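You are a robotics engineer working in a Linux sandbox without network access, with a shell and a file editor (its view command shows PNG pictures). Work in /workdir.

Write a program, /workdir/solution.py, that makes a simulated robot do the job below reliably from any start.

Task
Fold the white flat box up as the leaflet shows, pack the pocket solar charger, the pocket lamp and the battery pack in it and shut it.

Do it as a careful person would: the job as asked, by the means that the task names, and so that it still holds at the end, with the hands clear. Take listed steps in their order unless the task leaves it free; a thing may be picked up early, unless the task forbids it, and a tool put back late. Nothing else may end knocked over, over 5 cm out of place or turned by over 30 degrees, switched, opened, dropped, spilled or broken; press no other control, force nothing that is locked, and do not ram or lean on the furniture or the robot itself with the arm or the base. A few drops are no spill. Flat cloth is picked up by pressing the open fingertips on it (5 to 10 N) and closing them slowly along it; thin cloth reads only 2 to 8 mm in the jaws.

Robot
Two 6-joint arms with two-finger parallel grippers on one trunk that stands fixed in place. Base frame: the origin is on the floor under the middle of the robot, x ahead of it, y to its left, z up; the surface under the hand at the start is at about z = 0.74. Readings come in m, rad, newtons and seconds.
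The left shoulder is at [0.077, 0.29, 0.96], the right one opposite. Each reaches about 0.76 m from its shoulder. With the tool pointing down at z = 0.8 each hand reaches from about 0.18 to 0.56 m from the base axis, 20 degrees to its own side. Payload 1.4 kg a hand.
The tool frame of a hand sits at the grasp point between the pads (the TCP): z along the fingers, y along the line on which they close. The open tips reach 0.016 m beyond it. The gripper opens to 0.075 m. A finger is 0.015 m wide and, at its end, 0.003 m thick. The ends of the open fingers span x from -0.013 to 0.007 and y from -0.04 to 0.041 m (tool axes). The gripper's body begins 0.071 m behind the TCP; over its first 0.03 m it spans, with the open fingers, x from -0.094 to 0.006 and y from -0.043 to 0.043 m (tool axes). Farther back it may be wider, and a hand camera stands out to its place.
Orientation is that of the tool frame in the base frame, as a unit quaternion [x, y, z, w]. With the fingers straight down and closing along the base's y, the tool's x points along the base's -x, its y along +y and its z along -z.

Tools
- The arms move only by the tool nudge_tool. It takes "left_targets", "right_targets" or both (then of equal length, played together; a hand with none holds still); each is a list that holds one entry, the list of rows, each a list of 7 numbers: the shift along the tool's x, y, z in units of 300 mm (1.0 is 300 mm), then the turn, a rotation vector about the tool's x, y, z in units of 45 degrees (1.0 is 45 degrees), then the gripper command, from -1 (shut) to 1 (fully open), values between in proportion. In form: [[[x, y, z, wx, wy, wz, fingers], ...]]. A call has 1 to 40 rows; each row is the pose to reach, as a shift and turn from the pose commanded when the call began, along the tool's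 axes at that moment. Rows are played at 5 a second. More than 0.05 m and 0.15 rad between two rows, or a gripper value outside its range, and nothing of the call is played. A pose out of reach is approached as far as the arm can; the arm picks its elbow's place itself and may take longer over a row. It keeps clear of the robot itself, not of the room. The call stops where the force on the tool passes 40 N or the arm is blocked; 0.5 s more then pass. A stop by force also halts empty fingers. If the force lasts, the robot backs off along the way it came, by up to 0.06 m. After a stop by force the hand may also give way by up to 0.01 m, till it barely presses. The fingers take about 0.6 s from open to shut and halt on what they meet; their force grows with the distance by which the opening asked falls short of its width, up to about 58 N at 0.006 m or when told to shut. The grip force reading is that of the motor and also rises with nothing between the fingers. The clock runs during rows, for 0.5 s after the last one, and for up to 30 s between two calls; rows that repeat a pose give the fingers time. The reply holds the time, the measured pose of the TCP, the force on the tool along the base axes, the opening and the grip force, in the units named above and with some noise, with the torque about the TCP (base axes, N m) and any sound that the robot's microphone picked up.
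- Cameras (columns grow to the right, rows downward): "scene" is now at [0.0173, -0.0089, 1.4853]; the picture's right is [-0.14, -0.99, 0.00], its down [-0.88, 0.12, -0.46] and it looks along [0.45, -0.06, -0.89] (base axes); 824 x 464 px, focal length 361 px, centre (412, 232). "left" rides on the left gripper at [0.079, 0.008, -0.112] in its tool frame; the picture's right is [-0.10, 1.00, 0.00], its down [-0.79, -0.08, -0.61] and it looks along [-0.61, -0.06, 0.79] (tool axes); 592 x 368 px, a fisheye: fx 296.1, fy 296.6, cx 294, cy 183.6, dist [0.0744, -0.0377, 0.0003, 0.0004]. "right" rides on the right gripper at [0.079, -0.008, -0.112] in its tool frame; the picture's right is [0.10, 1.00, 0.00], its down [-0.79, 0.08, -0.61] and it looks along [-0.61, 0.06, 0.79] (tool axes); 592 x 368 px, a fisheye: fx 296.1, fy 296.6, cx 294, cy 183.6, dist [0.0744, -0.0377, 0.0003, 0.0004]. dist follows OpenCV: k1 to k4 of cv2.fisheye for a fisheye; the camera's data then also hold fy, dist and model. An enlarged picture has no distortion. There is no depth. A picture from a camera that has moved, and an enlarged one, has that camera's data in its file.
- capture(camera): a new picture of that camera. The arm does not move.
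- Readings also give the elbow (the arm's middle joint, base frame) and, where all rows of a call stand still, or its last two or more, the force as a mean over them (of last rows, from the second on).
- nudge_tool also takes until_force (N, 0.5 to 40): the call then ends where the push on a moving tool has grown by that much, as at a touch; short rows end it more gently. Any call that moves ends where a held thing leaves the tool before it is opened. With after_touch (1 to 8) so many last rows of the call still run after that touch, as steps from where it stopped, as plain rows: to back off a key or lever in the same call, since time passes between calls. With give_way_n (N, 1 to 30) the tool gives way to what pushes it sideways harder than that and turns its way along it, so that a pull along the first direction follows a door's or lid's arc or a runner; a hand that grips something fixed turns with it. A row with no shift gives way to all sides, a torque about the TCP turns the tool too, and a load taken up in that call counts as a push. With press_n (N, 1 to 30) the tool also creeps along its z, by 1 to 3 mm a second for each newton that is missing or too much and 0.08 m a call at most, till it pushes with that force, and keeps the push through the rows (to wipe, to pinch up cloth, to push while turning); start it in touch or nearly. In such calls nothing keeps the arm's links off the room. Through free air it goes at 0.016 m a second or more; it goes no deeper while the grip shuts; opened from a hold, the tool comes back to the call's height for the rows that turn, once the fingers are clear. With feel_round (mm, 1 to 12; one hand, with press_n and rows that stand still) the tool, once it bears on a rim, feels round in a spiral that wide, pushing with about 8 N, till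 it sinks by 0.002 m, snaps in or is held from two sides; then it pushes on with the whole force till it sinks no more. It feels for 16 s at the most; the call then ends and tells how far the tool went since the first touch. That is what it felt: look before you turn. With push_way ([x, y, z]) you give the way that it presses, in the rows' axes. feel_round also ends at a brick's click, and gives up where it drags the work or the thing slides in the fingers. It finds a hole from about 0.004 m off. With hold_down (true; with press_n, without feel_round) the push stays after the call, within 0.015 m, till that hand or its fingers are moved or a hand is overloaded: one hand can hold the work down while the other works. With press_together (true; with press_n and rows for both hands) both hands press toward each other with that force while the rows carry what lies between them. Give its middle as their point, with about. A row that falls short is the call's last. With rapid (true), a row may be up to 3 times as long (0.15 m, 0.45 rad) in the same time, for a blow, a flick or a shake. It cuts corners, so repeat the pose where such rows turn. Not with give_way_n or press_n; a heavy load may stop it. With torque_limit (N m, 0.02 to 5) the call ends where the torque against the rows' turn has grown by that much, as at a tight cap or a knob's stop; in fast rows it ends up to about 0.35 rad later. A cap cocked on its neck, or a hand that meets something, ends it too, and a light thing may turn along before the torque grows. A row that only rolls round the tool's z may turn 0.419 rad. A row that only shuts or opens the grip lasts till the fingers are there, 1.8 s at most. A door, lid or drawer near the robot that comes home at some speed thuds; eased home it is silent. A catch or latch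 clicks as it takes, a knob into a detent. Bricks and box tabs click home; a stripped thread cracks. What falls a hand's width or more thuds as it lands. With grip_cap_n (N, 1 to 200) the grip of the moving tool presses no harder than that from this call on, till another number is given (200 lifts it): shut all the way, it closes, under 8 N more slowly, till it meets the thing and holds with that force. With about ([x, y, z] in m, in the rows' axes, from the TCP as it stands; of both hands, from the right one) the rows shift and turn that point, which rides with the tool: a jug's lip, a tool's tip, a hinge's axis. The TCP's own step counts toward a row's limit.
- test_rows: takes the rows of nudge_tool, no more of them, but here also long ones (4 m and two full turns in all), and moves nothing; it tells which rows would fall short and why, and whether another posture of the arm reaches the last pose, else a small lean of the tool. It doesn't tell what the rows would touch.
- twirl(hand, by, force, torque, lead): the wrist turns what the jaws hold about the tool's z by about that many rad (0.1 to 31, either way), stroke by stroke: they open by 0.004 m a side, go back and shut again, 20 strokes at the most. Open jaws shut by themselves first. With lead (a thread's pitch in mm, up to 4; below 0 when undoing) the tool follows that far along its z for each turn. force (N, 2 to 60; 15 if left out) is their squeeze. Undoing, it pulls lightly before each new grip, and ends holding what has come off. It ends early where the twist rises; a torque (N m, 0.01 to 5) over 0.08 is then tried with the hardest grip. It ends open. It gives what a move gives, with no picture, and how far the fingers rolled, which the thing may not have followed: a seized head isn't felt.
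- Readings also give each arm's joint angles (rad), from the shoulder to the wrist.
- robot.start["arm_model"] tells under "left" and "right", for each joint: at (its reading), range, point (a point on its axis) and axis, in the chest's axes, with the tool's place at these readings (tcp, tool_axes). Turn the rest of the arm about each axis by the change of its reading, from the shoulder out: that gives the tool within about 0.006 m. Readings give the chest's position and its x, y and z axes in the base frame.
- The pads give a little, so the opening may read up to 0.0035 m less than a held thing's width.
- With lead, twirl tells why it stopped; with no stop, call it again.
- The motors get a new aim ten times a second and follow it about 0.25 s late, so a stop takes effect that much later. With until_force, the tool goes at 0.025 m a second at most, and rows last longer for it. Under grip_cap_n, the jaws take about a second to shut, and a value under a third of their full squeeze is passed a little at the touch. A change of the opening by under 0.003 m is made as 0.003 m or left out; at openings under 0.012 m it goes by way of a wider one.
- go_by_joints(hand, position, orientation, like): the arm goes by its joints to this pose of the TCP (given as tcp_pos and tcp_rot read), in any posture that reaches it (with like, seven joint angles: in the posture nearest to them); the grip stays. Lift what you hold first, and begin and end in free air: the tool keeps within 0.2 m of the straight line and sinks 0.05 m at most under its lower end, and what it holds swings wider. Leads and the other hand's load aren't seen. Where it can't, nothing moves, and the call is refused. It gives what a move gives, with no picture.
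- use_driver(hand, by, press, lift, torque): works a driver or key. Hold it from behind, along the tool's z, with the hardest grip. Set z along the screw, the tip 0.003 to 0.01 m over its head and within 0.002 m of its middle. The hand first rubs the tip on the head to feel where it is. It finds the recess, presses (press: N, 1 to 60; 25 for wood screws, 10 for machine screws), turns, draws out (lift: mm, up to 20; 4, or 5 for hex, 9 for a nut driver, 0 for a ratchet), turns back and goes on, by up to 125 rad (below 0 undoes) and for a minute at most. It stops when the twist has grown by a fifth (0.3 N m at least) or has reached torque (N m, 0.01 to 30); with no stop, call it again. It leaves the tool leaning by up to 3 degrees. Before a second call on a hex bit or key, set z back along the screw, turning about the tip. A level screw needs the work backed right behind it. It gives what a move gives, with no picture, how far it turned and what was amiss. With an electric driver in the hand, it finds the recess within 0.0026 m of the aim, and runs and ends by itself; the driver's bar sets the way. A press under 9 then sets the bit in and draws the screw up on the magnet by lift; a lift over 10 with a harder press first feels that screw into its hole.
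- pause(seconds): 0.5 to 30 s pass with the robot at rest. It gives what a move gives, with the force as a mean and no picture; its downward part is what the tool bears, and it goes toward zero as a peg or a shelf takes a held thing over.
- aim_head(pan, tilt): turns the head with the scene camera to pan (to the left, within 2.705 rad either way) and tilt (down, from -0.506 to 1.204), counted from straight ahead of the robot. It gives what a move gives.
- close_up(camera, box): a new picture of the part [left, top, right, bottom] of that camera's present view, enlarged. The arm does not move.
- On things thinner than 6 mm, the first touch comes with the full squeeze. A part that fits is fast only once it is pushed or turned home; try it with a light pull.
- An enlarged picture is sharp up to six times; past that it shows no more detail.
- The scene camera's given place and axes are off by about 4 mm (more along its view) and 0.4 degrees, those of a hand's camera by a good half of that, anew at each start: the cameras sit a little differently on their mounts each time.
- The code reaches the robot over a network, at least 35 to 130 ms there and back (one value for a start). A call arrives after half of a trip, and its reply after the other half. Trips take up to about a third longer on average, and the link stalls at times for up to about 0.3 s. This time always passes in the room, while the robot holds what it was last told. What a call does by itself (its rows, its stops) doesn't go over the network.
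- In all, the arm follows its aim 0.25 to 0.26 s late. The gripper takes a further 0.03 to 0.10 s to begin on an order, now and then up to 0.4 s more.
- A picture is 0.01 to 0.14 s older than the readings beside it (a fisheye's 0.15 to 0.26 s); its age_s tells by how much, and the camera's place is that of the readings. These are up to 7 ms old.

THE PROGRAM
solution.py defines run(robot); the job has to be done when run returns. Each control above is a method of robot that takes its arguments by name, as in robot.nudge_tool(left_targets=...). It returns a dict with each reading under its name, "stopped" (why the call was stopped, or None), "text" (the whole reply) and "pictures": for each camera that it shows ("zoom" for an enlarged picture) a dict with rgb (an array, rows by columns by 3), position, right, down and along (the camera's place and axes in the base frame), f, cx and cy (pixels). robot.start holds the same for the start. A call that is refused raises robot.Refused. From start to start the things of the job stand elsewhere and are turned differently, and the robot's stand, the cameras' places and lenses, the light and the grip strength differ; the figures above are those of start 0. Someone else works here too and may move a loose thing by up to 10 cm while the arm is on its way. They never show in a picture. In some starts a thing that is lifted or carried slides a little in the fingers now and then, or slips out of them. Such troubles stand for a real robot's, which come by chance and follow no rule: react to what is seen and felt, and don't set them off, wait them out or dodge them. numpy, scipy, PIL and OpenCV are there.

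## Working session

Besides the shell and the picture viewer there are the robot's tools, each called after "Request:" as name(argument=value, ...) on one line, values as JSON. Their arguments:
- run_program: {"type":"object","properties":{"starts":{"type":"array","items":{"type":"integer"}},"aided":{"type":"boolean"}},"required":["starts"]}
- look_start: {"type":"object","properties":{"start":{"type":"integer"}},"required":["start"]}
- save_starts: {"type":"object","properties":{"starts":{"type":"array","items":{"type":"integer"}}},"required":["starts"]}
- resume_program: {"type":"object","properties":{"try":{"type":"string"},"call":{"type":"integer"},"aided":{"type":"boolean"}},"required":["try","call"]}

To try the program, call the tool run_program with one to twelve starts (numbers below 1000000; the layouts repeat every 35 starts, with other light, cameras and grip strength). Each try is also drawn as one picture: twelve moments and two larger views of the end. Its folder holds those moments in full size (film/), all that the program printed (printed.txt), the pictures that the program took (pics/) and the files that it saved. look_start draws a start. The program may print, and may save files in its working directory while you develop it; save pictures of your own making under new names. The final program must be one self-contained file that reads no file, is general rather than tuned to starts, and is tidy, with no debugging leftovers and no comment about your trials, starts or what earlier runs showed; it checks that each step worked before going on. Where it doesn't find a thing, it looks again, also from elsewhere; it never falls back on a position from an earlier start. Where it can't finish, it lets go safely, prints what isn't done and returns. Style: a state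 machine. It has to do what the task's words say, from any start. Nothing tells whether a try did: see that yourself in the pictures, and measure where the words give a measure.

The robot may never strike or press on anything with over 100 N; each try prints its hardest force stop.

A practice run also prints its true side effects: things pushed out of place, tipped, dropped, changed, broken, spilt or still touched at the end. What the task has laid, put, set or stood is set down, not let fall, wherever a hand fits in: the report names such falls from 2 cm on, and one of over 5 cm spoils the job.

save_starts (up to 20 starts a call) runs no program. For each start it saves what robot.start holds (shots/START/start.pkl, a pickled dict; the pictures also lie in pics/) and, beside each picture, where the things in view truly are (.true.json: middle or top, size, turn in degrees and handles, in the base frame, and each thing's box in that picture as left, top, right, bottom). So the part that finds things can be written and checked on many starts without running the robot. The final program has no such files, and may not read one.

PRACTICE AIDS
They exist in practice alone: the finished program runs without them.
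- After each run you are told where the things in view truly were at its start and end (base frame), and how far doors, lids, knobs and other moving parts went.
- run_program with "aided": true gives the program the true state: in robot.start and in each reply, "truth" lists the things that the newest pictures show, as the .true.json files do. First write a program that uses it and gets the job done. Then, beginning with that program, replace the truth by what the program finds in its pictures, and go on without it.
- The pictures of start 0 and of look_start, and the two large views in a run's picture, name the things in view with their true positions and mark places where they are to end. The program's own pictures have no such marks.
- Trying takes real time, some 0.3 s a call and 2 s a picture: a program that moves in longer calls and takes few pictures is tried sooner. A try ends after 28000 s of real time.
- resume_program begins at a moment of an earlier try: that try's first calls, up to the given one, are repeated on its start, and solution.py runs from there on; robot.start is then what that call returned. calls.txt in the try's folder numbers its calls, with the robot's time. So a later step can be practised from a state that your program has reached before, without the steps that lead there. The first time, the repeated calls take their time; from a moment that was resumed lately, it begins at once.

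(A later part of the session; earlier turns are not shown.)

```bash
cd /workdir; cat parts/28_view.py; cat parts/25_play.py
```

```text
# ---------------------------------------------------------------------------------------------------- the cameras

class View:
    """A picture and its camera."""

    def __init__(self, picture):
        self.rgb = picture["rgb"]
        self.place = np.array(picture["position"]) * 1000 - TABLE
        u, _, v = np.linalg.svd(np.c_[picture["right"], picture["down"], picture["along"]])
        self.axes = u @ v
        self.focal = vec(picture["f"], picture.get("fy", picture["f"]))
        self.centre = vec(picture["cx"], picture["cy"]) - 0.5
        self.fisheye = picture["dist"] if picture.get("model") == "fisheye" else None
        self.size = vec(*self.rgb.shape[1::-1])

    def at(self, place, axes):
        view = copy.copy(self)
        view.place, view.axes = place, axes
        return view

    def moved(self, by):
        return self.at(self.place + by[:3], turn(by[3:]) @ self.axes)

    def pixels(self, points):
        d = (points - self.place) @ self.axes
        if self.fisheye is None:
            return self.centre + self.focal * d[..., :2] / np.maximum(d[..., 2:], 1)
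        r = np.linalg.norm(d[..., :2], axis=-1, keepdims=True)
        angle = np.minimum(np.arctan2(r, d[..., 2:]), 1.45)
        return self.centre + self.focal * d[..., :2] * self.bend(angle) / (r + 1e-9)

    def bend(self, angle):
        return angle * np.polyval([*self.fisheye[::-1], 1], angle ** 2)

    def ground(self, pixels, height=0):
        """The places at a height over the table that the pixels show."""
        rays = (pixels - self.centre) / self.focal
        if self.fisheye is not None:
            bent, angles = np.linalg.norm(rays, axis=-1, keepdims=True) + 1e-9, np.linspace(0, 1.4, 50)
            rays = rays / bent * np.tan(np.interp(bent, self.bend(angles), angles))
        rays = np.insert(rays, 2, 1, -1) @ self.axes.T
        return self.place - rays * (self.place[2] - height) / np.minimum(rays[..., 2:], -0.05)

    def shade(self, points):
        """Where the points seem to lie on the table top."""
        return self.place + (points - self.place) * self.place[2] / (self.place[2] - points[..., 2:])

    def shows(self, pixels, border=4):
        return ((pixels > border) & (pixels < self.size - border)).all(-1)


def sample(image, pixels):
    rows = np.float32(pixels).reshape(len(pixels), -1, 2)
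    values = cv2.remap(image, rows, None, cv2.INTER_LINEAR, borderMode=cv2.BORDER_REPLICATE)
    return values.reshape(pixels.shape[:-1] + image.shape[2:])


def paint(image, pixels, value):
    cv2.fillPoly(image, [np.int32(np.round(np.clip(pixels, -9999, 9999) * 16))], value, shift=4)
    return image


def paint_hull(image, pixels, value):
    return paint(image, cv2.convexHull(np.float32(pixels)), value)


def blank_rim():
    """Points along the edge of the flat blank and its slots, with their outward normals."""
    shapes = [panel.outline for panel in PANELS.values()] + SLOTS
    card = np.zeros((1700, 2200), np.uint8)
    for shape in shapes:
        paint(card, (np.array(shape) + 170) * 5, int(shape not in SLOTS))
    rim = []
    for shape in map(np.array, shapes):
        for a, b in zip(shape, np.roll(shape, -1, 0)):
            n, across = int(np.linalg.norm(b - a) / 4), unit(b - a)[::-1] * (1, -1)
            for p, normal in itertools.product(np.linspace(a, b, 2 * n + 1)[1::2], (across, -across)):
                inside, *outside = sample(card, (p + 170 + np.outer((-1, 0.8, 2, 3, 4.2), normal)) * 5)
                if inside and not any(outside):
                    rim.append((*p, THICKNESS, *normal, 0))
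    return np.hsplit(np.array(rim), 2)


RIM, RIM_NORMALS = blank_rim()


def edge_offsets(grey, pixels, normals, reach):
    """How far along each normal the card's edge lies, and whether there is one."""
    steps, white = np.arange(-reach - 2, reach + 2.1, 0.5), np.percentile(grey, 97)
    profile = sample(grey, pixels[:, None] + normals[:, None] * steps[:, None])
    fall = (profile[:, :-4] - profile[:, 4:]) * (profile[:, :-4] > 0.54 * white)
    best = np.clip(np.argmax(fall * (1 - 0.3 * (steps[2:-2] / reach) ** 2), 1), 1, fall.shape[1] - 2)
    a, b, c = (fall[np.arange(len(best)), best + k] for k in (-1, 0, 1))
    return steps[best + 2] + 0.5 * np.clip(0.5 * (a - c) / np.minimum(a - 2 * b + c, -1e-3), -1, 1), b > 0.09 * white


def align(view, box, hidden, doubt, reaches, by=np.zeros(6)):
    """Move a camera until the blank's rim lies on its picture. Gives the move, its weight and the share that fits."""
    grey = cv2.GaussianBlur(np.float32(view.rgb.min(2)), (0, 0), 0.6)
    rim, outward = box.outer(RIM), RIM_NORMALS @ box.axes.T
    rim = rim - np.outer(((view.place - rim) * outward).sum(1) > 0, up(0.6 * THICKNESS))
    prior, steps = np.diag(np.repeat(doubt, 3) ** -2.0), np.repeat((0.1, 1e-4), 3)
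    for reach in reaches:
        now = view.moved(by)
        pixels = now.pixels(rim)
        normals = (now.pixels(rim + np.cross(up(1), outward)) - pixels)[:, ::-1] * (-1, 1)
        normals /= np.linalg.norm(normals, axis=1, keepdims=True) + 1e-9
        offsets, found = edge_offsets(grey, pixels, normals, reach)
        seen = view.shows(pixels) & (sample(hidden, pixels) == 0)
        J = np.array([((view.moved(by + d).pixels(rim) - pixels) * normals).sum(1) for d in np.diag(steps)]).T / steps
        change = np.zeros(6)
        for slack in (3, 3, 3, 1, 1, 1, 1, 1):
            miss = offsets - J @ change
            weights = (seen & found) / (1 + (miss / max(0.25 * slack * reach, 0.4)) ** 2) ** 2
            weight = J.T @ (J * weights[:, None])
            change = np.linalg.solve(weight + prior, J.T @ (weights * offsets) - prior @ by)
        by = by + change
    return by, weight + prior, (seen & found & (abs(miss) < 1)).sum() / max(seen.sum(), 0.3 * len(rim))


class Calibration:
    """Learns the errors of one arm's readings from its camera's pictures of the flat blank."""

    DOUBT = np.r_[np.radians((1, 1.5, 1.5, 3, 3, 3)), 12, 12, 8, np.radians((1, 1, 1)),
                  2, 2, 2.5, np.radians((.3, .3, .3))]
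    SCATTER = np.r_[0.7, 0.7, 0.7, np.radians((0.2, 0.2, 0.2))]
    OWN_FINGERS = vec((9, -7, 2), (9, 7, 2), (9, 48, -85), (9, -48, -85),
                      (-15, -7, 2), (-15, 7, 2), (-60, 30, -45), (-60, -30, -45))

    def __init__(self, arm, picture):
        view = View(picture)
        self.arm, self.sightings, self.tables = arm, [], []
        self.lens = view.at(arm.read_R.T @ (view.place - arm.read_p) - TIP, arm.read_R.T @ view.axes)
        corners = self.lens.pixels(self.OWN_FINGERS)
        corners = np.r_[corners, corners * (1, 0) + (0, view.size[1])]
        self.hidden = paint_hull(np.zeros(view.rgb.shape[:2], np.uint8), corners, 1)

    def camera(self, q, errors):
        p, R = self.arm.true_tip(q, errors)
        return p + R @ (self.lens.place + errors[12:15]), R @ turn(errors[15:]) @ self.lens.axes

    def miss(self, q, errors, place, axes):
        p, R = self.camera(q, errors)
        return np.r_[p - place, turn_of(R @ axes.T)]

    def forget(self):
        self.sightings, self.tables = [], []
        self.adopt(np.zeros(18))

    def adopt(self, errors):
        self.arm.errors = errors
        self.arm.aim = Way(*self.arm.true_tip(self.arm.q), *self.arm.aim[2:])

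    def poses(self, box, room, other, count=9):
        """Poses that show much of the blank and together tell the most about the errors, nearest first."""
        draw, arm = np.random.default_rng(0).uniform, self.arm
        p = box.origin + draw((-250, -330, 80), (200, 330, 170), (12000, 3))
        R = Rotation.from_euler("XZY", draw((-45, 0, -15), (45, 360, 45), p.shape), True).as_matrix() @ rx(180)
        q, joints, corners = arm.posture(p, R)
        balls = arm.balls(p, R, 0, corners)
        good = np.flatnonzero((joints > 6) & (room.clearance(balls) > 35) & (balls[..., 2].min(1) > 60))
        good = good[apart(balls[good], other) > 50]
        rim = (box.outer(RIM[::8]) - p[good, None]) @ R[good]
        pixels = self.lens.pixels(rim)
        seen = self.lens.shows(pixels, 15) & (sample(self.hidden, pixels) == 0)
        sharpness = np.minimum(1, 330 / np.linalg.norm(rim - self.lens.place, axis=-1)) ** 2
        good = good[np.argsort(-(seen * sharpness).sum(1))[:120]]
        slopes = {i: np.array([self.miss(q[i], e, *self.camera(q[i], np.zeros(18))) for e in np.diag(self.DOUBT / 100)])
                  * 100 / self.SCATTER for i in good}
        known, chosen = np.eye(18), []
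        while slopes and len(chosen) < count:
            chosen.append(max(slopes, key=lambda i: np.linalg.slogdet(known + slopes[i] @ slopes[i].T)[1]))
            slope = slopes.pop(chosen[-1])
            known += slope @ slope.T
        here = arm.q
        while chosen:
            i = min(chosen, key=lambda i: abs(q[i] - here).max())
            here = q[i]
            chosen.remove(i)
            yield Way(p[i], R[i], 0)

    def view(self, picture):
        """The picture from where the camera truly was, and the joints' readings at that time."""
        view = View(picture)
        R = view.axes @ self.lens.axes.T
        q = self.arm.inverse(view.place - R @ (self.lens.place + TIP), R, self.arm.read_q)[0]
        return view.at(*self.camera(q, self.arm.errors)), q

    def add(self, picture, box):
        view, q = self.view(picture)
        turns = itertools.product((0, -0.07, 0.07), (0, -0.07, 0.07)) if len(self.sightings) < 3 else [(0, 0)]
        fits = [align(view, box, self.hidden, (30, 0.15), (30, 22, 15, 10, 6, 4, 2.5, 2),
                      np.r_[0, 0, 0, view.axes[:, :2] @ start]) for start in turns]
        by, weight, share = max(fits, key=lambda fit: fit[2])
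        if share > 0.45:
            view, spread = view.moved(by), np.linalg.inv(weight) + np.diag(self.SCATTER ** 2)
            self.sightings.append((q, view.place, view.axes, np.linalg.inv(np.linalg.cholesky(spread))))
            self.adopt(optimize.least_squares(self.misses, self.arm.errors / self.DOUBT, loss="soft_l1").x * self.DOUBT)
            self.tables.append(colours(view, box)[0])

    def misses(self, scaled):
        return np.concatenate([scaled] + [whiten @ self.miss(q, scaled * self.DOUBT, place, axes)
                                          for q, place, axes, whiten in self.sightings])


def item_grip(size, tilt, heading, skew=None):
    """A grip on a thing that lies along its frame's x axis. With a skew it is a stretch for the thing's near end."""
    width, slack = size[0 if heading % 180 else 1], abs(skew or 0) * 0.8
    R = tool(heading + (skew or 0), tilt)
    u, z = (9 - tilt / 4, 4 + max(drop(R, 0) - 2, 0)) if skew is None else (10, 6 + drop(R, 0))
    p, wide = rz(heading) @ vec(u, (skew or 0) * -0.14, z), min(width + 22 + slack, 75)
    take = [Beat([(p + up(75), R, wide), (p + up(40),)], settle=True),
            Beat([(p,)] + still(4, width - 5), step=12, jaws=(width - 4.5, width + 2.5 + slack))]
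    return Grip(take, Way(p + up(28), R, width - 5),
                [Beat([(p + up(12),), (p + up(2 if skew is None else 0),), ()], step=8),
                 Beat(still(3, min(width + 7 + slack, 75)) + [(p + up(75),)], step=25)])


# ---------------------------------------------------------------------------------------------------- the hands

class Hands(Body):
    """Plays skills, and finds ways through free air between them."""

    def __init__(self, robot):
        super().__init__(robot)
        self.room, self.missed = None, False

    def sweep(self, hand, q, stops, gap):
        """Fingertip poses along which the joints turn evenly from stop to stop, never dipping between them."""
        arm, ways = self.arms[hand], []
        for stop in stops:
            goal, low = arm.posture(stop.p, stop.R)[0], min(arm.true_tip(q)[0][2], stop.p[2])
            for share in np.linspace(0, 1, int(abs(goal - q).max() / 0.12) + 2)[1:-1]:
                p, R = arm.true_tip(q + share * (goal - q))
                ways.append(Way(np.maximum(p, (-np.inf, -np.inf, low)), R, gap))
            ways.append(Way(stop.p, stop.R, gap))
            q = goal
        return ways

    def route(self, hand, goal, over=110):
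        """The ways from where a hand is to a pose, over the things on the table and clear of the other arm."""
        arm, other = self.arms[hand], self.arms[OTHER[hand]].figure()
        here = arm.aim
        if np.linalg.norm((goal.p - here.p)[:2]) < 40 and np.linalg.norm(turn_of(here.R.T @ goal.R)) < 0.5:
            return [goal]
        ends = [Way(np.maximum(w.p, (-np.inf, -np.inf, over)), w.R) for w in (here, goal)]
        ends = [high if arm.posture(high.p, high.R)[1] > 1 else w for high, w in zip(ends, (here, goal))]
        first, last = arm.posture(ends[0].p, here.R)[0], arm.posture(*ends[1][:2])[0]

        def midway(share, rise=0, pull=0, swerve=0):
            p, R = arm.true_tip(first + share * (last - first) + swerve)
            outward = unit((p - arm.points[0]) * (1, 1, 0))
            return Way(np.maximum(p, (-np.inf, -np.inf, over)) + up(rise) - pull * outward, R)

        bends = itertools.product((((0.25, 0.75), 0), ((0.25, 0.75), 60), ((0.45, 0.95), 30), ((0.05, 0.55), 30)),
                                  (50, 100, 0, 160, 220, -50))
        swerves = np.random.default_rng(0).normal(size=(200, 6)) * np.linspace(0.15, 0.5, 200)[:, None]
        detours = itertools.chain([[]],
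                                  ([midway(share, rise, pull) for share in shares] for (shares, rise), pull in bends),
                                  ([midway(share, swerve=swerve) for share in (0.2, 0.7)] for swerve in swerves),
                                  [[arm.rest()]])
        best = None
        for tried, detour in enumerate(detours):
            ways = [Way(ends[0].p, here.R)] + self.sweep(hand, first, detour + ends[1:], goal.gap)
            p, R = np.array([w.p for w in ways]), np.array([w.R for w in ways])
            _, joints, corners = arm.posture(p, R)
            balls, slack = arm.balls(p, R, 50, corners), joints.min() - min(joints[0], joints[-1], 0)
            room = min(apart(balls, other).min() - 10, 10 * slack if slack > -0.3 else -np.inf,
                       self.room.clearance(balls).min() if self.room else np.inf)
            if best is None or room > best[0] + 3:
                best = room, ways
            if best[0] > (12 if tried < 24 else 0):
                break
        if best[0] < -15:
            raise Trouble("the %s hand finds no free way" % hand)
        return best[1] + [goal]

    def go(self, hand, goal):
        ways = self.route(hand, goal)
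        self.arms[hand].parked = False
        self.move({hand: ways})
        self.arms[hand].anchor()

    def stand_aside(self, hand):
        for swing in (35, 78):
            self.go(hand, self.arms[hand].aside(swing))

    def park(self, *hands):
        for hand in hands or HANDS:
            arm = self.arms[hand]
            if arm.aim.p[2] > 310:
                self.go(hand, arm.aside(40))
            if not arm.parked:
                self.go(hand, arm.rest())
                arm.parked = True

    def let_go(self):
        """Wherever the hands are: stop pushing, open what they hold and draw them back."""
        busy = {h: arm for h, arm in self.arms.items() if not arm.parked}
        for arm in busy.values():
            arm.restart()
        if busy:
            self.move({h: [Way()] * 2 + [Way(gap=max(arm.gap, arm.width + 24 * (arm.width > 0.8)))] * 4
                       for h, arm in busy.items()})
        for hand in 2 * sorted(busy, key=lambda h: -busy[h].aim.p[2]):
            with contextlib.suppress(Trouble):
                self.draw_back(hand)

    def draw_back(self, hand):
        p, R = self.arms[hand].aim[:2]
        if p[2] < 95:
            back = p - 35 * R[:, 2]
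            self.move({hand: [Way(back), Way(np.maximum(back, (-np.inf, -np.inf, 100)))]}, 20)
        self.park(hand)

    def play(self, beats, worker, check=None):
        """Play a skill. The check is made as soon as a hand has settled over its work."""
        for beat in beats:
            ways = {h: w for h, w in zip((worker, OTHER[worker]), beat.ways) if w}
            arm = self.arms[next(iter(ways))]
            if beat.when and not beat.when(self, arm):
                continue
            for hand, (first, *_) in ways.items():
                if self.arms[hand].parked:
                    self.go(hand, first)
            self.move(ways, beat.step)
            if beat.settle:
                self.settle(list(ways))
                if check:
                    check = check()
            if beat.wait:
                self.wait(beat.wait)
            if beat.jaws:
                holds = beat.jaws[0] <= arm.width <= beat.jaws[1]
                self.missed = not (holds or self.missed)
                if not holds:
                    raise Trouble("the %s jaws read %.1f mm" % (arm.name, arm.width))
            if beat.leave:
                self.park(arm.name)
```

```bash
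cd /workdir; cat parts/10_base.py
```

```text
"""Fold a flat mailer box, pack three things in it and shut it.

Lengths are in millimetres, angles in degrees and forces in newtons unless a name says otherwise. Places are in
the robot's base frame, with z counted from the table top. The box has its own frame: u runs from the middle of
its floor toward the lid, and v to the left of that.
"""
import contextlib
import copy
import functools
import itertools
import re
from collections import namedtuple

import cv2
import numpy as np
from scipy import ndimage, optimize, sparse
from scipy.sparse.csgraph import dijkstra
from scipy.spatial import KDTree
from scipy.spatial.transform import Rotation

TABLE = np.array([0, 0, 740.0])
HANDS = ("left", "right")
OTHER = {"left": "right", "right": "left"}


class Trouble(Exception):
    """A step did not go as planned."""


# ---------------------------------------------------------------------------------------------------- geometry

def vec(*a):
    return np.array(a, float)


def unit(v):
    return np.asarray(v, float) / np.linalg.norm(v)


def turn(rotvec):
    return cv2.Rodrigues(np.asarray(rotvec, float))[0]


def turn_of(matrix):
    return Rotation.from_matrix(matrix).as_rotvec()


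def rx(degrees):
    return turn([np.radians(degrees), 0, 0])


def ry(degrees):
    return turn([0, np.radians(degrees), 0])


def rz(degrees):
    return turn([0, 0, np.radians(degrees)])


def cosd(degrees):
    return np.cos(np.radians(degrees))


def sind(degrees):
    return np.sin(np.radians(degrees))


def wrap(degrees):
    return (degrees + 180) % 360 - 180


def up(height):
    return vec(0, 0, height)


MIRROR = np.diag([1.0, -1.0, 1.0])
TIP = up(16)


def tool(heading, tilt=0, lean=0):
    """A hand that points down with its camera toward heading, tipped that way by tilt and toward -y by lean."""
    return rx(lean) @ rz(heading) @ ry(tilt) @ rx(180)


Way = namedtuple("Way", "p R gap force", defaults=(None, None, None, (0, 0, 0)))
Way.__doc__ = "Fingertip place, hand orientation, opening and push. None keeps the former value."


def follow(last, way):
    return Way(*(old if new is None else np.asarray(new, float) for old, new in zip(last, way)))


class Frame:
    """A place on the table with a heading. With side = 1 its y axis is mirrored."""

    def __init__(self, x, y, yaw, side=-1):
        self.pose = vec(x, y, yaw)
        self.origin = vec(x, y, 0)
        self.flip = MIRROR if side > 0 else np.eye(3)
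        self.axes = rz(yaw) @ self.flip

    def outer(self, p):
        return self.origin + np.asarray(p, float) @ self.axes.T

    def inner(self, p):
        return (p - self.origin) @ self.axes

    def ways(self, ways):
        return [Way(None if w.p is None else self.outer(w.p), None if w.R is None else self.axes @ w.R @ self.flip,
                    w.gap, self.axes @ vec(*w.force)) for w in ways]


def spins(poses):
    """The rotation matrices of many poses (x, y, yaw)."""
    return Rotation.from_rotvec(np.radians(poses[:, 2:]) * up(1)).as_matrix()


def placed(poses, points):
    """The points of a frame, for many poses of that frame."""
    return np.asarray(points, float) @ spins(poses).transpose(0, 2, 1) + (poses * (1, 1, 0))[:, None]


# ---------------------------------------------------------------------------------------------------- the arms

class Arm:
    """One arm: its kinematics, the errors of its readings, what it was last told and what it last read."""

    JOINTS = [0, 1, 3, 4, 5, 6]
    STIFFNESS = vec(80, 80, 80, 10, 10, 10) * 1000
    FRICTION = vec(3.5, 5, 3, 3.5, 4, 3.5) / 1000
    LONGEST_LEAD = 95  # A command much farther from the hand than this is stopped as blocked.

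    def __init__(self, name, start):
        model = start["arm_model"][name]
        chest = np.array(start["chest position"]) * 1000 - TABLE
        self.name, self.side = name, 1 if name == "left" else -1
        self.home = np.array(model["at"])[self.JOINTS]
        self.points = np.array(model["point"])[self.JOINTS] * 1000 + chest
        self.axes = np.array([unit(a) for a in np.array(model["axis"])[self.JOINTS]])
        self.limits = np.array(model["range"])[self.JOINTS]
        self.tcp = np.array(model["tcp"]) * 1000 + chest
        u, _, v = np.linalg.svd(np.array(model["tool_axes"]).T)
        self.tool = u @ v
        self.errors = np.zeros(18)
        self.read(start)
        self.gap, self.parked = self.width, False
        self.told = (self.read_p, self.read_R)
        self.restart()

    def read(self, reply):
        self.read_p = np.array(reply[self.name + "_tcp_pos"]) * 1000 - TABLE
        self.read_R = Rotation.from_quat(reply[self.name + "_tcp_rot"]).as_matrix()
        self.read_q = np.array(reply[self.name + "_joint angles"])[self.JOINTS]
        self.push = -np.array(reply[self.name + "_ft_force"])
        self.width = reply[self.name + "_grip_width"] * 1000

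    def restart(self):
        """Aim at where the hand is, without any push."""
        self.q = self.joints()
        self.heading = np.zeros(6)
        self.aim = Way(*self.true_tip(self.q), self.gap, np.zeros(3))

    def anchor(self):
        """Commands are relative and drift: in free air, take up what the readings differ from the plan."""
        p, R = self.chain(self.q)[:2]
        self.told = (self.told[0] + 0.8 * (self.read_p - p), turn(0.8 * turn_of(self.read_R @ R.T)) @ self.told[1])

    def chain(self, q):
        R, t, points, axes = np.eye(3), np.zeros(3), [], []
        for point, axis, angle in zip(self.points, self.axes, q - self.home):
            points.append(R @ point + t)
            axes.append(R @ axis)
            step = turn(axis * angle)
            t, R = t + R @ (point - step @ point), R @ step
        return R @ self.tcp + t, R @ self.tool, np.array(points), np.array(axes)

    def inverse(self, p, R, q, offset=0):
        for _ in range(40):
            at, facing, points, axes = self.chain(q + offset)
            miss = np.r_[p - at, 200 * turn_of(R @ facing.T)]
            if np.linalg.norm(miss) < 0.02:
                break
            J = np.r_[np.cross(axes, at - points).T, 200 * axes.T]
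            step = np.linalg.solve(J.T @ J + 10 * np.eye(6), J.T @ miss)
            q = np.clip(q + step * min(1, 0.4 / abs(step).max()), *self.limits.T)
        return q, np.linalg.norm(miss)

    def joints(self):
        return self.inverse(self.read_p, self.read_R, self.read_q)[0]

    def true_tip(self, q, errors=None):
        """Errors: six joint offsets, shift and turn of the arm's foot, shift and turn of its camera."""
        e = self.errors if errors is None else errors
        p, R = self.chain(q + e[:6])[:2]
        mount, foot = turn(e[9:12]), self.points[0]
        return foot + e[6:9] + mount @ (p + R @ TIP - foot), mount @ R

    def tip(self):
        return self.true_tip(self.joints())

    def solve(self, p, R, q):
        e = self.errors
        mount, foot = turn(e[9:12]), self.points[0]
        return self.inverse(foot + mount.T @ (p - R @ TIP - e[6:9] - foot), mount.T @ R, q, e[:6])

    def plan(self, ways, step):
        """Commands that lead the fingertip through the ways, allowing for the joints' softness and friction."""
        commands, last, q, heading = [], self.aim, self.q, self.heading
        for way in ways:
            way = follow(last, way)
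            spin = turn_of(last.R.T @ way.R)
            n = int(np.ceil(max(np.linalg.norm(way.p - last.p) / step, np.linalg.norm(spin) / 0.135,
                                np.linalg.norm(way.force - last.force) / 5, 1) - 1e-9))
            for share in np.arange(1, n + 1) / n:
                p, force = last.p + share * (way.p - last.p), last.force + share * (way.force - last.force)
                before = q
                q, miss = self.solve(p, last.R @ turn(spin * share), q)
                if miss > (6 if share == 1 else 30):
                    raise Trouble("the %s hand cannot reach %s" % (self.name, p.round()))
                heading = np.clip(heading + (q - before) / self.FRICTION, -1, 1)
                at, R, points, axes = self.chain(q)
                levers = np.cross(axes, at + R @ TIP - points)
                lead = levers @ force / self.STIFFNESS
                lead = lead / max(np.linalg.norm(self.chain(q + lead)[0] - at) / self.LONGEST_LEAD, 1)
                lead = lead + heading * self.FRICTION
                commands.append((*self.chain(np.clip(q + lead, *self.limits.T))[:2], float(way.gap)))
            last = way
        return commands, (last, q, heading)

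    def rows(self, commands):
        p, R = self.told
        return [[*map(float, R.T @ (q - p) / 300), *map(float, turn_of(R.T @ S) / (np.pi / 4)),
                 float(np.clip(gap / 37.5 - 1, -1, 1))] for q, S, gap in commands]

    def posture(self, p, R):
        """For many fingertip poses: the joints, the degrees left to their nearest limit, and the arm's corners."""
        upper, fore, foot = 264, 252.3, self.points[0] + self.errors[6:9]
        wrist = p - R @ vec(44, 0, 182.3)
        swing = np.arctan2(wrist[..., 1] - foot[1], wrist[..., 0] - foot[0])
        out = np.stack([np.cos(swing), np.sin(swing), 0 * swing], -1)
        across = np.cross(up(1), out)
        pitch = np.arctan2((R[..., 2] * out).sum(-1), R[..., 2, 2]) % (2 * np.pi)

        def toward(angle):
            return out * np.sin(angle)[..., None] + up(1) * np.cos(angle)[..., None]

        pivot = np.cross(across, toward(pitch))
        knuckle, shoulder = wrist - 74 * toward(pitch), foot + 20 * out + up(40.9)
        span = knuckle - shoulder
        bend = np.arccos(np.clip(((span ** 2).sum(-1) - upper ** 2 - fore ** 2) / (2 * upper * fore), -1, 1))
        lift = (np.arctan2((span * out).sum(-1), span[..., 2])
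                - np.arctan2(fore * np.sin(bend), upper + fore * np.cos(bend)))
        yaw = np.arccos(np.clip(-self.side * (R[..., 2] * across).sum(-1), -1, 1))
        roll = self.side * np.arctan2((R[..., 1] * pivot).sum(-1), (R[..., 0] * pivot).sum(-1))
        q = np.stack([-self.side * swing, lift, bend + 0.2405, pitch - lift - bend - 0.2405, yaw, roll], -1)
        q = q - self.errors[:6]
        room = np.minimum(np.minimum(q - self.limits[:, 0], self.limits[:, 1] - q).min(-1),
                          np.minimum((bend - 0.35) / 2, lift + 0.45))
        elbow, crook = shoulder + upper * toward(lift), knuckle - 245 * toward(lift + bend + 0.2405)
        return q, np.degrees(room), (shoulder, elbow, crook, knuckle, wrist, pivot)

    RADII = vec(9, 9, 15, 15, 3, 3, 3, 3, 38, 38, 33, 17, 10, 34, 43, 44, 38, 48, 72, 70, 50, 50, 55)
    FINGERS, HAND, BELOW_ELBOW = 4, 13, 17

    @staticmethod
    def hand(p, R, gap):
        """The middles of the balls that stand for the hand."""
        balls = vec((-3, gap / 2, -6), (-3, -gap / 2, -6), (-10, gap / 2, -32), (-10, -gap / 2, -32),
                    *itertools.product((3, -91), (-40, 40), (-90,)),
                    (-25, 0, -85), (-70, 0, -85), (-44, 0, -130), (85, 0, -136), (30, 0, -136))
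        return p[..., None, :] + balls @ np.swapaxes(R, -1, -2)

    def balls(self, p, R, gap, corners):
        """The middles of the balls that stand for the hand and the arm."""
        shoulder, elbow, crook, knuckle, wrist, pivot = corners
        arm = [wrist + 10 * pivot, wrist - 54 * pivot] + [knuckle + k * (crook - knuckle) for k in (0, .25, .5, .78)]
        arm += [elbow + k * (shoulder - elbow) for k in (0, .3, .6, .9)]
        return np.concatenate([self.hand(p, R, gap), np.stack(arm, -2)], -2)

    def figure(self):
        """The balls as the arm stands now."""
        p, R = self.tip()
        return self.balls(p, R, self.width, self.posture(p, R)[2])

    def rest(self):
        """A pose beside the table's middle, out of the head camera's view of it."""
        return Way(self.points[0] * (1, 1, 0) + vec(190, 165 * self.side, 190), tool(180 + 40 * self.side), 60)

    def aside(self, swing):
        """A pose over the tallest things, swung outward so that the table's end is in view too."""
        return Way(self.points[0] * (1, 1, 0) + rz(swing * self.side) @ vec(280, 0, 320),
                   tool(180 + swing * self.side, 25), 60)


def apart(a, b):
    """The room between two arms, given by their balls."""
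    distance = np.linalg.norm(a[..., :, None, :] - b[..., None, :, :], axis=-1)
    return (distance - Arm.RADII - Arm.RADII[:, None]).min((-1, -2))


def between(a, b, share):
    return a[0] + share * (b[0] - a[0]), a[1] @ turn(share * turn_of(a[1].T @ b[1])), b[2]


def strides(a, b, longest):
    angle = np.linalg.norm(turn_of(a[1].T @ b[1]))
    return int(np.ceil(max(np.linalg.norm(b[0] - a[0]) / longest, angle * 330 / longest, 1)))


class Body:
    """Both arms behind one interface."""

    def __init__(self, robot):
        self.robot = robot
        self.arms = {h: Arm(h, robot.start) for h in HANDS}
        self.clicked = False

    def call(self, name, **arguments):
        try:
            reply = getattr(self.robot, name)(**arguments)
        except self.robot.Refused as refusal:
            raise Trouble("%s was refused: %s" % (name, refusal))
        if "left_tcp_pos" in reply:
            for arm in self.arms.values():
                arm.read(reply)
        self.clicked |= bool(re.search(r"heard.*click", reply["text"]))
        return reply

    def figures(self):
        return [arm.figure() for arm in self.arms.values()]

    def wait(self, seconds):
        self.call("pause", seconds=seconds)

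    def settle(self, hands):
        for _ in range(2):
            for h in hands:
                self.arms[h].anchor()
            self.move({h: [Way()] for h in hands})

    def move(self, ways, step=45):
        """Lead the fingertips through their ways together. A hand without ways keeps its pose and its push."""
        plans = {h: self.arms[h].plan(w, step) for h, w in ways.items() if w}
        count = max(len(commands) for commands, _ in plans.values())
        standing = {h: (*arm.told, arm.gap) for h, arm in self.arms.items()}
        todo = {h: plans[h][0] + plans[h][0][-1:] * (count - len(plans[h][0])) for h in plans}
        stops = 0
        while count:
            rows, origin = {h: [] for h in todo}, []
            last = {h: self.arms[h].told for h in todo}
            for i in range(count):
                n = min(max(strides(last[h], todo[h][i], 9 if stops and not i else 49) for h in todo), 40)
                far = max(np.linalg.norm(turn_of(self.arms[h].told[1].T @ todo[h][i][1])) for h in todo)
                if origin and (len(origin) + n > 40 or far > 2.9):
                    break
                for h in todo:
                    rows[h] += [between(last[h], todo[h][i], k / n) for k in range(1, n + 1)]
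                    last[h] = todo[h][i]
                origin += [i] * n
            reply = self.call("nudge_tool", **{h + "_targets": [self.arms[h].rows(rows[h])] for h in rows})
            short = re.search(r"row (\d+): .*?short by (\d+\.\d+) m", reply["text"])
            played = min(int(short.group(1)), len(origin)) if short else len(origin)
            done, why = origin[played - 1] + 1, reply["stopped"]
            for h in rows:
                self.arms[h].told, self.arms[h].gap = rows[h][played - 1][:2], rows[h][played - 1][2]
            if why:
                stops += 0.15 if "left the tool" in why else 1 if "force on the tool" in why else 2
                for h, arm in self.arms.items():
                    arm.told = (arm.read_p, arm.read_R)
                    if h not in todo:
                        lead = np.linalg.norm(standing[h][0] - arm.read_p)
                        todo[h] = [between(arm.told, standing[h], 1 / max(lead / 88, 1))] * count
                row = re.search(r"row (\d+)", why)
                done = origin[min(int(row.group(1)), len(origin)) - 1] if row else done - 1
            elif short:
                stops += 2 if float(short.group(2)) > 0.014 else 0.3
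            if stops >= 2:
                for arm in self.arms.values():
                    arm.restart()
                raise Trouble(why or "a pose was out of reach")
            todo, count = {h: commands[done:] for h, commands in todo.items()}, count - done
        for h, (_, state) in plans.items():
            self.arms[h].aim, self.arms[h].q, self.arms[h].heading = state
```

```bash
cd /workdir; cat parts/50_job.py
```

```text
# ---------------------------------------------------------------------------------------------------- the steps

class Fold:
    """A step of the leaflet: the angles that it should leave, the least that will do, and what else it may leave."""

    item = None

    def __init__(self, name, result, least, skills, state=lambda angles: None, mishaps=()):
        self.name, self.result, self.least, self.state, self.mishaps = name, result, least, state, mishaps
        self.variants = functools.lru_cache(None)(lambda state: tasks_of(skills(state)))
        self.tries, self.played_out = 0, False

    def done(self, eyes):
        return all(eyes.angles[panel] >= angle for panel, angle in self.least.items())

    def tasks(self, planner):
        return self.variants(self.state(planner.eyes.angles))

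    def outcomes(self, angles):
        """The shapes that the box may have after a try, and the angles that are then to be measured."""
        return [{**angles, **change} for change in (self.result, {}, *self.mishaps)], list(self.least)


class Lock(Fold):
    """A fold that is done once its tabs have clicked and the wall stays up."""

    def done(self, eyes):
        return eyes.hands.clicked and eyes.angles["front wall"] >= self.least["front wall"]


class Shut(Fold):
    """The last fold. Its shapes are told apart as wholes, and only a tuck that is played out can finish it."""

    def done(self, eyes):
        return super().done(eyes) and self.played_out

    def outcomes(self, angles):
        shapes, _ = super().outcomes(angles)
        return shapes if self.state(angles) == "wings in" else shapes[1:], []


class Pair(Fold):
    """A fold of two panels. If no place for the box serves, the holder may lean more and they may go one at a time."""

    def tasks(self, planner):
        both = self.state(planner.eyes.angles)
        states = itertools.product(dict.fromkeys([both, *zip(both)]), (28, 42)) if planner.cornered else [(both, 28)]
        return [task for state in states for task in self.variants(state)]


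class Pack:
    """The step of laying one thing in the tray. One that has only fallen in is taken again and laid, if it can be."""

    def __init__(self, item):
        self.name, self.item, self.tries, self.laid = "pack the " + item, item, 0, False
        self.slot = Frame(4, ITEMS[item].slot, 0)
        self.lays = [Task(within(self.slot, lift.grip.take), lift.worker, lift.grip) for lift in lifts(item)]

    def done(self, eyes):
        return self.laid and eyes.in_tray(eyes.items[self.item])

    def take_for(self, lay, takes):
        """The easiest grip with the same hand at the same slant."""
        alike = [(ease, take) for ease, take in takes
                 if take.worker == lay.worker and take.grip.slant() == lay.grip.slant()]
        return max(alike, key=lambda rated: rated[0])[1] if alike else None

    def tasks(self, planner):
        takes = planner.takes(self.item, lifts(self.item))
        easy = [(ease, take) for ease, take in takes if ease > 1.5 * planner.GOOD and not planner.cornered]
        return [lay for lay in self.lays if self.take_for(lay, easy or takes)] or self.lays


def side_step(side):
    wall, *ears = (SIDES[side] + part for part in (" side", " front ear", " back ear"))

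    def skills(flat):
        return [on_side(side, fold_side(heading, tilt, holder, flat))
                for heading, holder in ((0, 0), (0, 90), (180, 90), (180, 180)) for tilt in (12, 24, 36)]

    return Fold("fold up the " + wall, {wall: 82, **dict.fromkeys(ears, -12)}, {wall: 71, **dict.fromkeys(ears, -45)},
                skills, lambda angles: angles[wall] < 14, [{wall: 25}])


def ears_step(side):
    ears = {-1: SIDES[side] + " front ear", 1: SIDES[side] + " back ear"}

    def skills(state):
        holds = [grip_on_side(1, wall_grip(u, -97, tool(heading, state[1]), CARD))
                 for u, heading in ((25, 0), (-25, 180))]
        return [on_side(side, fold_ears(hold, dict(state[0]), tilt)) for hold in holds for tilt in (10, 18, 26)]

    def starts(angles):
        return tuple((end, round(angles[ear], -1)) for end, ear in ears.items() if angles[ear] < 74)

    return Pair("turn in the %s ears" % SIDES[side], dict.fromkeys(ears.values(), 88), dict.fromkeys(ears.values(), 74),
                skills, starts, [{ear: 88} for ear in ears.values()])


def front_step():
    def skills(state):
        return [on_side(side, roll_front(*state, wall_grip(20, -97, tool(0, 28), CARD), tilt, tool(*press)))
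                for side in SIDES for tilt in (-5, 8, 20) for press in ((-90, 5), (90, 5), (-90, 14))]

    def state(angles):
        wall, bend = angles["front wall"], angles["wall top"] + angles["inner wall"]
        return (0, 0) if wall + bend < 18 else (4 * round(wall / 4), 6 * round(bend / 6))

    def front(*angles):
        return dict(zip(("front wall", "wall top", "inner wall"), angles))

    locked = {**front(89, 88, 91), **{name + part: 89 for name in SIDES.values() for part in (" side", " front ear")}}
    return Lock("roll the front wall over and lock it", locked, front(80, 45, 45), skills, state,
                [front(*angles) for angles in ((51, 51, 62), (45, 0, 0), (52, 50, 12), (89, 6, 136), (20, 5, 35))])


def edge_step(panel, side, crease, places, top, least):
    """Bend up a wing or the flap, while the other hand has the front wall at one of the places."""
    def skills(begun):
        workers = list(itertools.product((0, 180), (5, 20, 35)))
        grips = [wall_grip(-53, v, tool(heading, tilt), DOUBLE_WALL)
                 for v, heading, tilt in itertools.product(places, (90, -90), (5, 28))]
        variants = ([fold_edge_again(crease, top, *worker) for worker in workers] if begun else
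                    [fold_edge(grip, crease, top, *worker) for grip in grips for worker in workers])
        return [on_side(side, beats) for beats in variants]

    result = {panel: round(set_of(top)) - 1}
    return Fold("bend up the " + panel, result, {panel: least}, skills, lambda angles: angles[panel] > 27)


def edge_steps():
    wings = [edge_step(name + " wing", side, Frame(165, -92, 0), [-60], 102, 49) for side, name in SIDES.items()]
    return wings + [edge_step("flap", -1, Frame(204.6, 0, 90), [-60, 60], 140, 64)]


def lid_steps():
    def skills(state):
        if state == "wings in":
            variants = [tuck_flap(ry(lean) @ tool(-90, tilt), ry(-front_lean) @ tool(-90, front_tilt))
                        for lean, tilt, front_lean, front_tilt
                        in itertools.product((18, 36), (10, 28), (48, 38), (-8, 6))]
        else:
            variants = [raise_lid(*state, tilt, plate_lean)
                        + to_follow(tuck_flap(ry(36) @ tool(-90, 28), ry(-48) @ tool(-90, front_tilt)))
                        for tilt, front_tilt, plate_lean in itertools.product((20, 28, 35), (-8, 6), (42, 48))]
        return [on_side(side, beats) for side in SIDES for beats in variants]

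    def presses(_):
        return [press_front(v, tool(heading)) for v in (0, -50, 50) for heading in (0, 45, 135, 180, -135, -45)]

    def state(angles):
        raised = angles["back wall"] + angles["lid"]
        if raised < 14:
            return "open", 2 * round(angles["flap"] / 2) if angles["flap"] > 60 else 78
        return ("half raised", 0) if raised < 55 else ("raised", 0) if raised < 130 else "wings in"

    def lid(back, top, wings, flap):
        return {"back wall": back, "lid": top, "left wing": wings, "right wing": wings, "flap": flap}

    flap_out = ((90, 82, 87, 50), (90, 75, 87, 66), (90, 69, 87, 73),
                (84, 68, 87, 54), (84, 58, 86, 75), (88, 49, 85, 75))
    wings_out = (73, 31, 50, 76), (51, 36, 61, 74), (60, 10, 55, 76), (42, 12, 55, 76), (22, 0, 55, 78)
    shut, mishaps = lid(90, 92, 87, 88), [lid(*angles) for angles in flap_out + wings_out]
    return [Shut(name, shut, {"back wall": 88, "lid": 88}, how, state, mishaps)
            for name, how in (("shut the lid", skills), ("press the front wall home", presses))]


def make_stages():
    """The leaflet's order. The steps within a stage may come in any order."""
    return [[side_step(side) for side in SIDES], [ears_step(side) for side in SIDES], [front_step()],
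            edge_steps(), [Pack(item) for item in ITEMS], *([step] for step in lid_steps())]


# ---------------------------------------------------------------------------------------------------- the job

class Job:
    """The state machine. Each state does one thing and returns the next state."""

    MOST_TRIES, MOST_TROUBLES, MOST_MOVES = 7, 30, 70
    CARRY = 84

    def __init__(self, robot):
        self.hands = Hands(robot)
        self.eyes, self.planner, self.stages = Eyes(self.hands), None, make_stages()
        self.calibrations = {h: Calibration(arm, robot.start["pictures"][h]) for h, arm in self.hands.arms.items()}
        self.first_look = robot.start["pictures"]["scene"], self.hands.figures()
        self.uncalibrated = list(HANDS)
        self.step = self.task = self.path = self.item = self.target = None
        self.expected, self.troubles, self.moves = None, 0, 0

    def run(self):
        state = self.survey
        while state:
            try:
                state = state()
            except Trouble as trouble:
                print("While in '%s': %s." % (state.__name__, trouble))
                self.troubles += 1
                if self.task:
                    self.task.failures += 1
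                state = None if state == self.give_up else self.recover
        undone = [step.name for stage in self.stages for step in stage if not (self.planner and step.done(self.eyes))]
        print("Not done: %s." % "; ".join(undone) if undone else "The box is folded, packed and shut.")

    def survey(self):
        hands, eyes = self.hands, self.eyes
        hands.park("left")
        hands.stand_aside("right")
        eyes.find_blank()
        eyes.find_items(list(ITEMS))
        sights = [eyes.sight(eyes.capture(eyes.GAZES[0])), eyes.sight(*self.first_look)]
        hands.park()
        hands.room = eyes.room = Room([eyes.sight(eyes.capture(eyes.GAZES[0])), *sights], eyes.loose())
        self.planner = Planner(hands.arms, eyes)
        return self.calibrate

    def calibrate(self):
        """One hand looks at the flat blank from many sides, to learn where its readings are wrong."""
        hands, hand, box = self.hands, self.uncalibrated[0], self.eyes.box
        calibration = self.calibrations[hand]
        calibration.forget()
        for way in calibration.poses(box, hands.room, hands.arms[OTHER[hand]].figure()):
            hands.go(hand, way)
            hands.move({hand: [Way(), Way()]})
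            calibration.add(hands.call("capture", camera=hand)["pictures"][hand], box)
        following = self.inspect()
        if abs(self.eyes.box.outer(RIM) - box.outer(RIM)).max() > 8:
            raise Trouble("the box has moved")
        if len(calibration.sightings) < 5:
            raise Trouble("the %s hand saw too little of the box" % hand)
        self.uncalibrated.pop(0)
        return following if self.uncalibrated else self.choose

    def inspect(self):
        """Draw the hands back, and see how the box is folded and where everything lies.

        If no expected shape fits, the next look measures every angle that the last fold may have changed.
        """
        eyes, self.task = self.eyes, None
        self.hands.park()
        guesses, free = self.expected or ([eyes.angles], [])
        self.expected = self.expected and (guesses, list(self.step.result))
        sight = eyes.find_box(guesses, free)
        self.expected = None
        if eyes.angles["back wall"] < 14:
            missing = eyes.spot(sight, ITEMS, 0.8)
            if missing:
                eyes.find_items(missing)
                self.hands.park()
        return self.calibrate if self.uncalibrated else self.choose

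    def choose(self):
        """Take the next step where the box lies, or haul the box first. Before either, move what is in the way."""
        eyes, planner = self.eyes, self.planner
        while all(step.done(eyes) and not step.item for step in self.stages[0]):
            eyes.angles.update(*[step.result for step in self.stages.pop(0) if isinstance(step, Lock)])
        stages = list(filter(None, ([step for step in stage if not step.done(eyes)] for stage in self.stages)))
        self.moves += 1
        if not stages:
            return None
        if self.moves > self.MOST_MOVES or any(step.tries >= self.MOST_TRIES for step in stages[0]):
            return self.give_up
        doable = [step for step in stages[0] if not step.item or planner.takes(step.item, lifts(step.item))]
        for step in stages[0]:
            if step.item and eyes.in_tray(eyes.items[step.item]):
                if step not in doable or step.tries > 3:
                    step.laid = True
                    return self.choose
                doable = [step]
                break
        for name in planner.far_things() + ([] if doable else [step.item for step in stages[0]]):
            if self.plan_shift(name, [], []):
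                return self.shift
        options = [(step, task) for step in doable for task in [planner.pick(step.tasks(planner), eyes.box)] if task]
        if options:
            self.step, task = min(options, key=lambda option: len(planner.touched(option[1], eyes.box)))
            legs, tasks = [], [task] + [task for _, task in options]
        else:
            for step in [] if doable else stages[0]:
                step.tries += 2
            stages[0] = doable or stages[0]
            legs, tasks = planner.hauls([[step.tasks(planner) for step in stage] for stage in stages])
        for name in planner.in_the_way(legs, tasks):
            if name not in planner.stuck:
                return self.shift if self.plan_shift(name, legs, tasks) else self.choose
        if legs:
            self.task, self.path = legs[0]
            return self.haul
        self.task = tasks[0]
        self.step.tries += 1
        return self.pack if self.step.item else self.fold

    def plan_shift(self, name, legs, tasks):
        found = name not in self.planner.stuck and self.planner.shift(name, legs, tasks)
        if found:
            self.item, (self.task, self.target) = name, found
        return found

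    def fold(self):
        self.hands.clicked = self.step.played_out = False
        self.expected = self.step.outcomes(self.eyes.angles)
        self.hands.play(within(self.eyes.box, self.task.beats), self.task.worker, self.eyes.confirm_box)
        self.step.played_out = True
        return self.inspect

    def haul(self):
        hands, eyes, hand, grip = self.hands, self.eyes, self.task.worker, self.task.grip
        hands.play(within(eyes.box, grip.take), hand, eyes.confirm_box)
        hands.move({hand: [Frame(*pose).ways([grip.carry])[0] for pose in fine_path(self.path)]})
        eyes.box_lies_at(Frame(*self.path[-1]))
        hands.play(within(eyes.box, grip.let), hand)
        self.planner.stuck.clear()
        return self.inspect

    def shift(self):
        self.carry(self.item, self.task, self.task.grip, self.target, lambda: None)
        self.planner.stuck.clear()
        return self.inspect

    def pack(self):
        step, box = self.step, self.eyes.box
        take = step.take_for(self.task, self.planner.takes(step.item, lifts(step.item)))
        slot = Frame(*box.outer(step.slot.origin)[:2], box.pose[2])
        step.laid = False
        self.carry(step.item, take, self.task.grip, slot, self.eyes.confirm_box)
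        step.laid = True
        self.planner.stuck.clear()
        return self.inspect

    def carry(self, name, take, grip, target, check):
        """Take a thing and, if the check passes, set it down at the target, with the grip as it is to be there."""
        hands, hand, (hover, seize) = self.hands, take.worker, take.grip.take
        hands.play(within(self.eyes.items[name], [hover]), hand)
        origin = self.eyes.confirm_item(name, self.calibrations[hand])
        hands.play(within(origin, [Beat(hover.ways[0][-1:]), seize]), hand)
        start, end = (way._replace(p=way.p * (1, 1, 0) + up(self.CARRY))
                      for way in origin.ways([take.grip.carry]) + target.ways([grip.carry]))
        try:
            hands.move({hand: [start]})
            hands.move({hand: hands.route(hand, end, self.CARRY)})
            hands.settle([hand])
            if hands.arms[hand].width < seize.jaws[0]:
                raise Trouble("the %s has slipped from the fingers" % name)
            check()
        except Trouble:
            if hands.arms[hand].width >= seize.jaws[0]:
                hands.move({hand: hands.route(hand, start, self.CARRY)})
                hands.play(within(origin, take.grip.let), hand)
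            raise
        self.eyes.items[name] = target
        hands.play(within(target, grip.let), hand)

    def recover(self):
        if self.troubles > self.MOST_TROUBLES:
            return self.give_up
        self.hands.let_go()
        return self.inspect if self.planner else self.survey

    def give_up(self):
        self.hands.let_go()
        self.hands.park()


def run(robot):
    Job(robot).run()
```

```bash
cd /workdir; head -c 3500 runs/190_start324/calls.txt | cut -c1-200; echo; wc -l runs/190_start324/calls.txt runs/190_start325/calls.txt; ls runs/190_start324/pics | head -60; cut -c1-160 runs/190_start325/calls.txt | head -60
```

```text
1 2.6 s nudge_tool
2 5.2 s nudge_tool
3 7.6 s nudge_tool
4 8.8 s aim_head
5 8.9 s capture
6 9.7 s close_up
7 9.9 s capture
8 10.0 s close_up
9 10.2 s capture
10 12.4 s nudge_tool
11 13.9 s nudge_tool
12 13.9 s capture
13 19.6 s nudge_tool
14 20.5 s nudge_tool
15 20.6 s capture
16 24.7 s nudge_tool
17 25.7 s nudge_tool
18 25.8 s capture
19 28.2 s nudge_tool
20 29.2 s nudge_tool
21 29.3 s capture
22 31.4 s nudge_tool
23 32.4 s nudge_tool
24 32.4 s capture
25 34.9 s nudge_tool
26 35.9 s nudge_tool
27 35.9 s capture
28 39.5 s nudge_tool
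29 40.4 s nudge_tool
30 40.5 s capture
31 42.6 s nudge_tool
32 43.6 s nudge_tool
33 43.6 s capture
34 48.2 s nudge_tool
35 49.1 s nudge_tool
36 49.2 s capture
37 51.5 s nudge_tool
38 52.5 s nudge_tool
39 52.6 s capture
40 59.6 s nudge_tool
41 60.8 s nudge_tool
42 60.8 s close_up
43 61.0 s close_up
44 65.5 s nudge_tool
45 66.4 s nudge_tool
46 66.5 s capture
47 69.5 s nudge_tool
48 70.5 s nudge_tool
49 70.6 s capture
50 73.3 s nudge_tool
51 74.5 s nudge_tool
52 78.9 s nudge_tool
53 79.0 s close_up
54 79.2 s close_up
55 84.4 s nudge_tool
56 85.3 s nudge_tool
57 85.4 s capture
58 88.5 s nudge_tool
59 89.5 s nudge_tool
60 89.6 s capture
61 92.3 s nudge_tool
62 93.5 s nudge_tool
63 97.9 s nudge_tool
64 98.0 s close_up
65 98.2 s close_up
66 103.5 s nudge_tool
67 104.5 s nudge_tool
68 104.5 s capture
69 107.6 s nudge_tool
70 108.7 s nudge_tool
71 108.7 s capture
72 111.4 s nudge_tool
73 112.6 s nudge_tool
74 117.0 s nudge_tool
75 117.1 s close_up
76 117.3 s close_up
77 122.4 s nudge_tool
78 123.4 s nudge_tool
79 123.4 s capture
80 126.5 s nudge_tool
81 127.7 s nudge_tool
82 127.7 s capture
83 130.4 s nudge_tool
84 131.5 s nudge_tool
85 135.9 s nudge_tool
86 136.0 s close_up
87 136.2 s close_up
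88 141.3 s nudge_tool
89 142.3 s nudge_tool
90 142.3 s capture
91 145.4 s nudge_tool
92 146.4 s nudge_tool
93 146.4 s capture
94 149.2 s nudge_tool
95 150.3 s nudge_tool
96 154.8 s nudge_tool
97 154.8 s close_up
98 155.0 s close_up
99 160.2 s nudge_tool
100 161.2 s nudge_tool
101 161.2 s capture
102 164.3 s nudge_tool
103 165.4 s nudge_tool
104 165.4 s capture
105 168.0 s nudge_tool
106 169.2 s nudge_tool
107 173.6 s nudge_tool
108 173.7 s close_up
109 173.8 s close_up
110 179.1 s nudge_tool
111 180.0 s nudge_tool
112 180.2 s capture
113 183.2 s nudge_tool
114 184.2 s nudge_tool
115 184.2 s capture
116 187.1 s nudge_tool
117 188.3 s nudge_tool
118 192.6 s nudge_tool
119 192.7 s close_up
120 192.9 s close_up
121 198.0 s nudge_tool
122 199.0 s nudge_tool
123 199.0 s capture
124 202.1 s nudge_tool
125 203.1 s nudge_tool
126 203.1 s capture
127 205.8 s nudge_tool
128 206.9 s nudge_tool
129 211.3 s nudge_tool
130 211.4 s close_up
131 211.6 s close_up
132 216.7 s nudge_tool
133 217.7 s nudge_tool
134 217.8 s capture
135 220.8 s nudge_tool
136 221.8 s nudge_tool
137 221.8 s capture
138 224.5 s nudge_tool
139 225.7 s nudge_tool
140 230.1 s nudge_tool
141 230.1 s close_up
142 230.3 s close_up
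143 235.4 s nudge_tool
144 236.4 s nudge_tool
145 236.4 s capture
146 239.5 s nudge_tool
147 240.5 s nudge_tool
148 240.6 s capture
149 243.2 s nudge_tool
150 244.3 s nudge_tool
151 248.7 s nudge_tool
152 248.8 s close_up
153 249.0 s close_up
154 254.1 s nudge_tool
155 255.1 s nudge_tool
156 255.1 s capture
157 258.2 s nudge_tool
158 259.2 s nudge_tool
159 259.3 s capture
160 261.9 s nudge_tool
161 263.1 s nudge_tool
162 267.5 s nudge_tool
163 267.6 s close_up
164 267.7 s close_up
165 273.0 s nudge_tool
166 273.9 s nudge_tool
167 274.0 s capture
1

  382 runs/190_start324/calls.txt
  390 runs/190_start325/calls.txt
  772 total
000_left.json
000_left.png
000_right.json
000_right.png
000_scene.json
000_scene.png
006_scene.json
006_scene.png
007_zoom.json
007_zoom.png
008_scene.json
008_scene.png
009_zoom.json
009_zoom.png
010_scene.json
010_scene.png
013_scene.json
013_scene.png
017_left.json
017_left.png
021_left.json
021_left.png
024_left.json
024_left.png
028_left.json
028_left.png
031_left.json
031_left.png
035_left.json
035_left.png
038_left.json
038_left.png
042_left.json
042_left.png
045_left.json
045_left.png
049_zoom.json
049_zoom.png
050_zoom.json
050_zoom.png
054_right.json
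054_right.png
058_right.json
058_right.png
063_zoom.json
063_zoom.png
064_zoom.json
064_zoom.png
068_right.json
068_right.png
072_right.json
072_right.png
077_zoom.json
077_zoom.png
078_zoom.json
078_zoom.png
082_right.json
082_right.png
085_right.json
085_right.png
1 3.5 s nudge_tool
2 6.2 s nudge_tool
3 8.7 s nudge_tool
4 9.9 s aim_head
5 10.1 s capture
6 10.8 s close_up
7 11.1 s capture
8 11.3 s close_up
9 11.5 s capture
10 13.8 s nudge_tool
11 15.3 s nudge_tool
12 15.4 s capture
13 21.2 s nudge_tool
14 22.3 s nudge_tool
15 22.4 s capture
16 26.9 s nudge_tool
17 28.0 s nudge_tool
18 28.1 s capture
19 31.0 s nudge_tool
20 32.0 s nudge_tool
21 32.2 s capture
22 34.4 s nudge_tool
23 42.4 s nudge_tool
24 42.5 s close_up
25 48.0 s nudge_tool
26 49.1 s nudge_tool
27 49.2 s capture
28 53.8 s nudge_tool
29 54.9 s nudge_tool
30 55.0 s capture
31 58.0 s nudge_tool
32 59.0 s nudge_tool
33 59.2 s capture
34 61.4 s nudge_tool
35 62.8 s nudge_tool
36 71.9 s nudge_tool
37 72.1 s close_up
38 77.5 s nudge_tool
39 78.6 s nudge_tool
40 78.7 s capture
41 83.3 s nudge_tool
42 84.3 s nudge_tool
43 84.4 s capture
44 87.3 s nudge_tool
45 88.3 s nudge_tool
46 88.4 s capture
47 90.6 s nudge_tool
48 98.5 s nudge_tool
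49 98.6 s close_up
50 104.2 s nudge_tool
51 105.2 s nudge_tool
52 105.4 s capture
53 109.9 s nudge_tool
54 110.9 s nudge_tool
55 111.1 s capture
56 114.4 s nudge_tool
57 115.5 s nudge_tool
58 115.6 s capture
59 117.8 s nudge_tool
60 119.1 s nudge_tool
```

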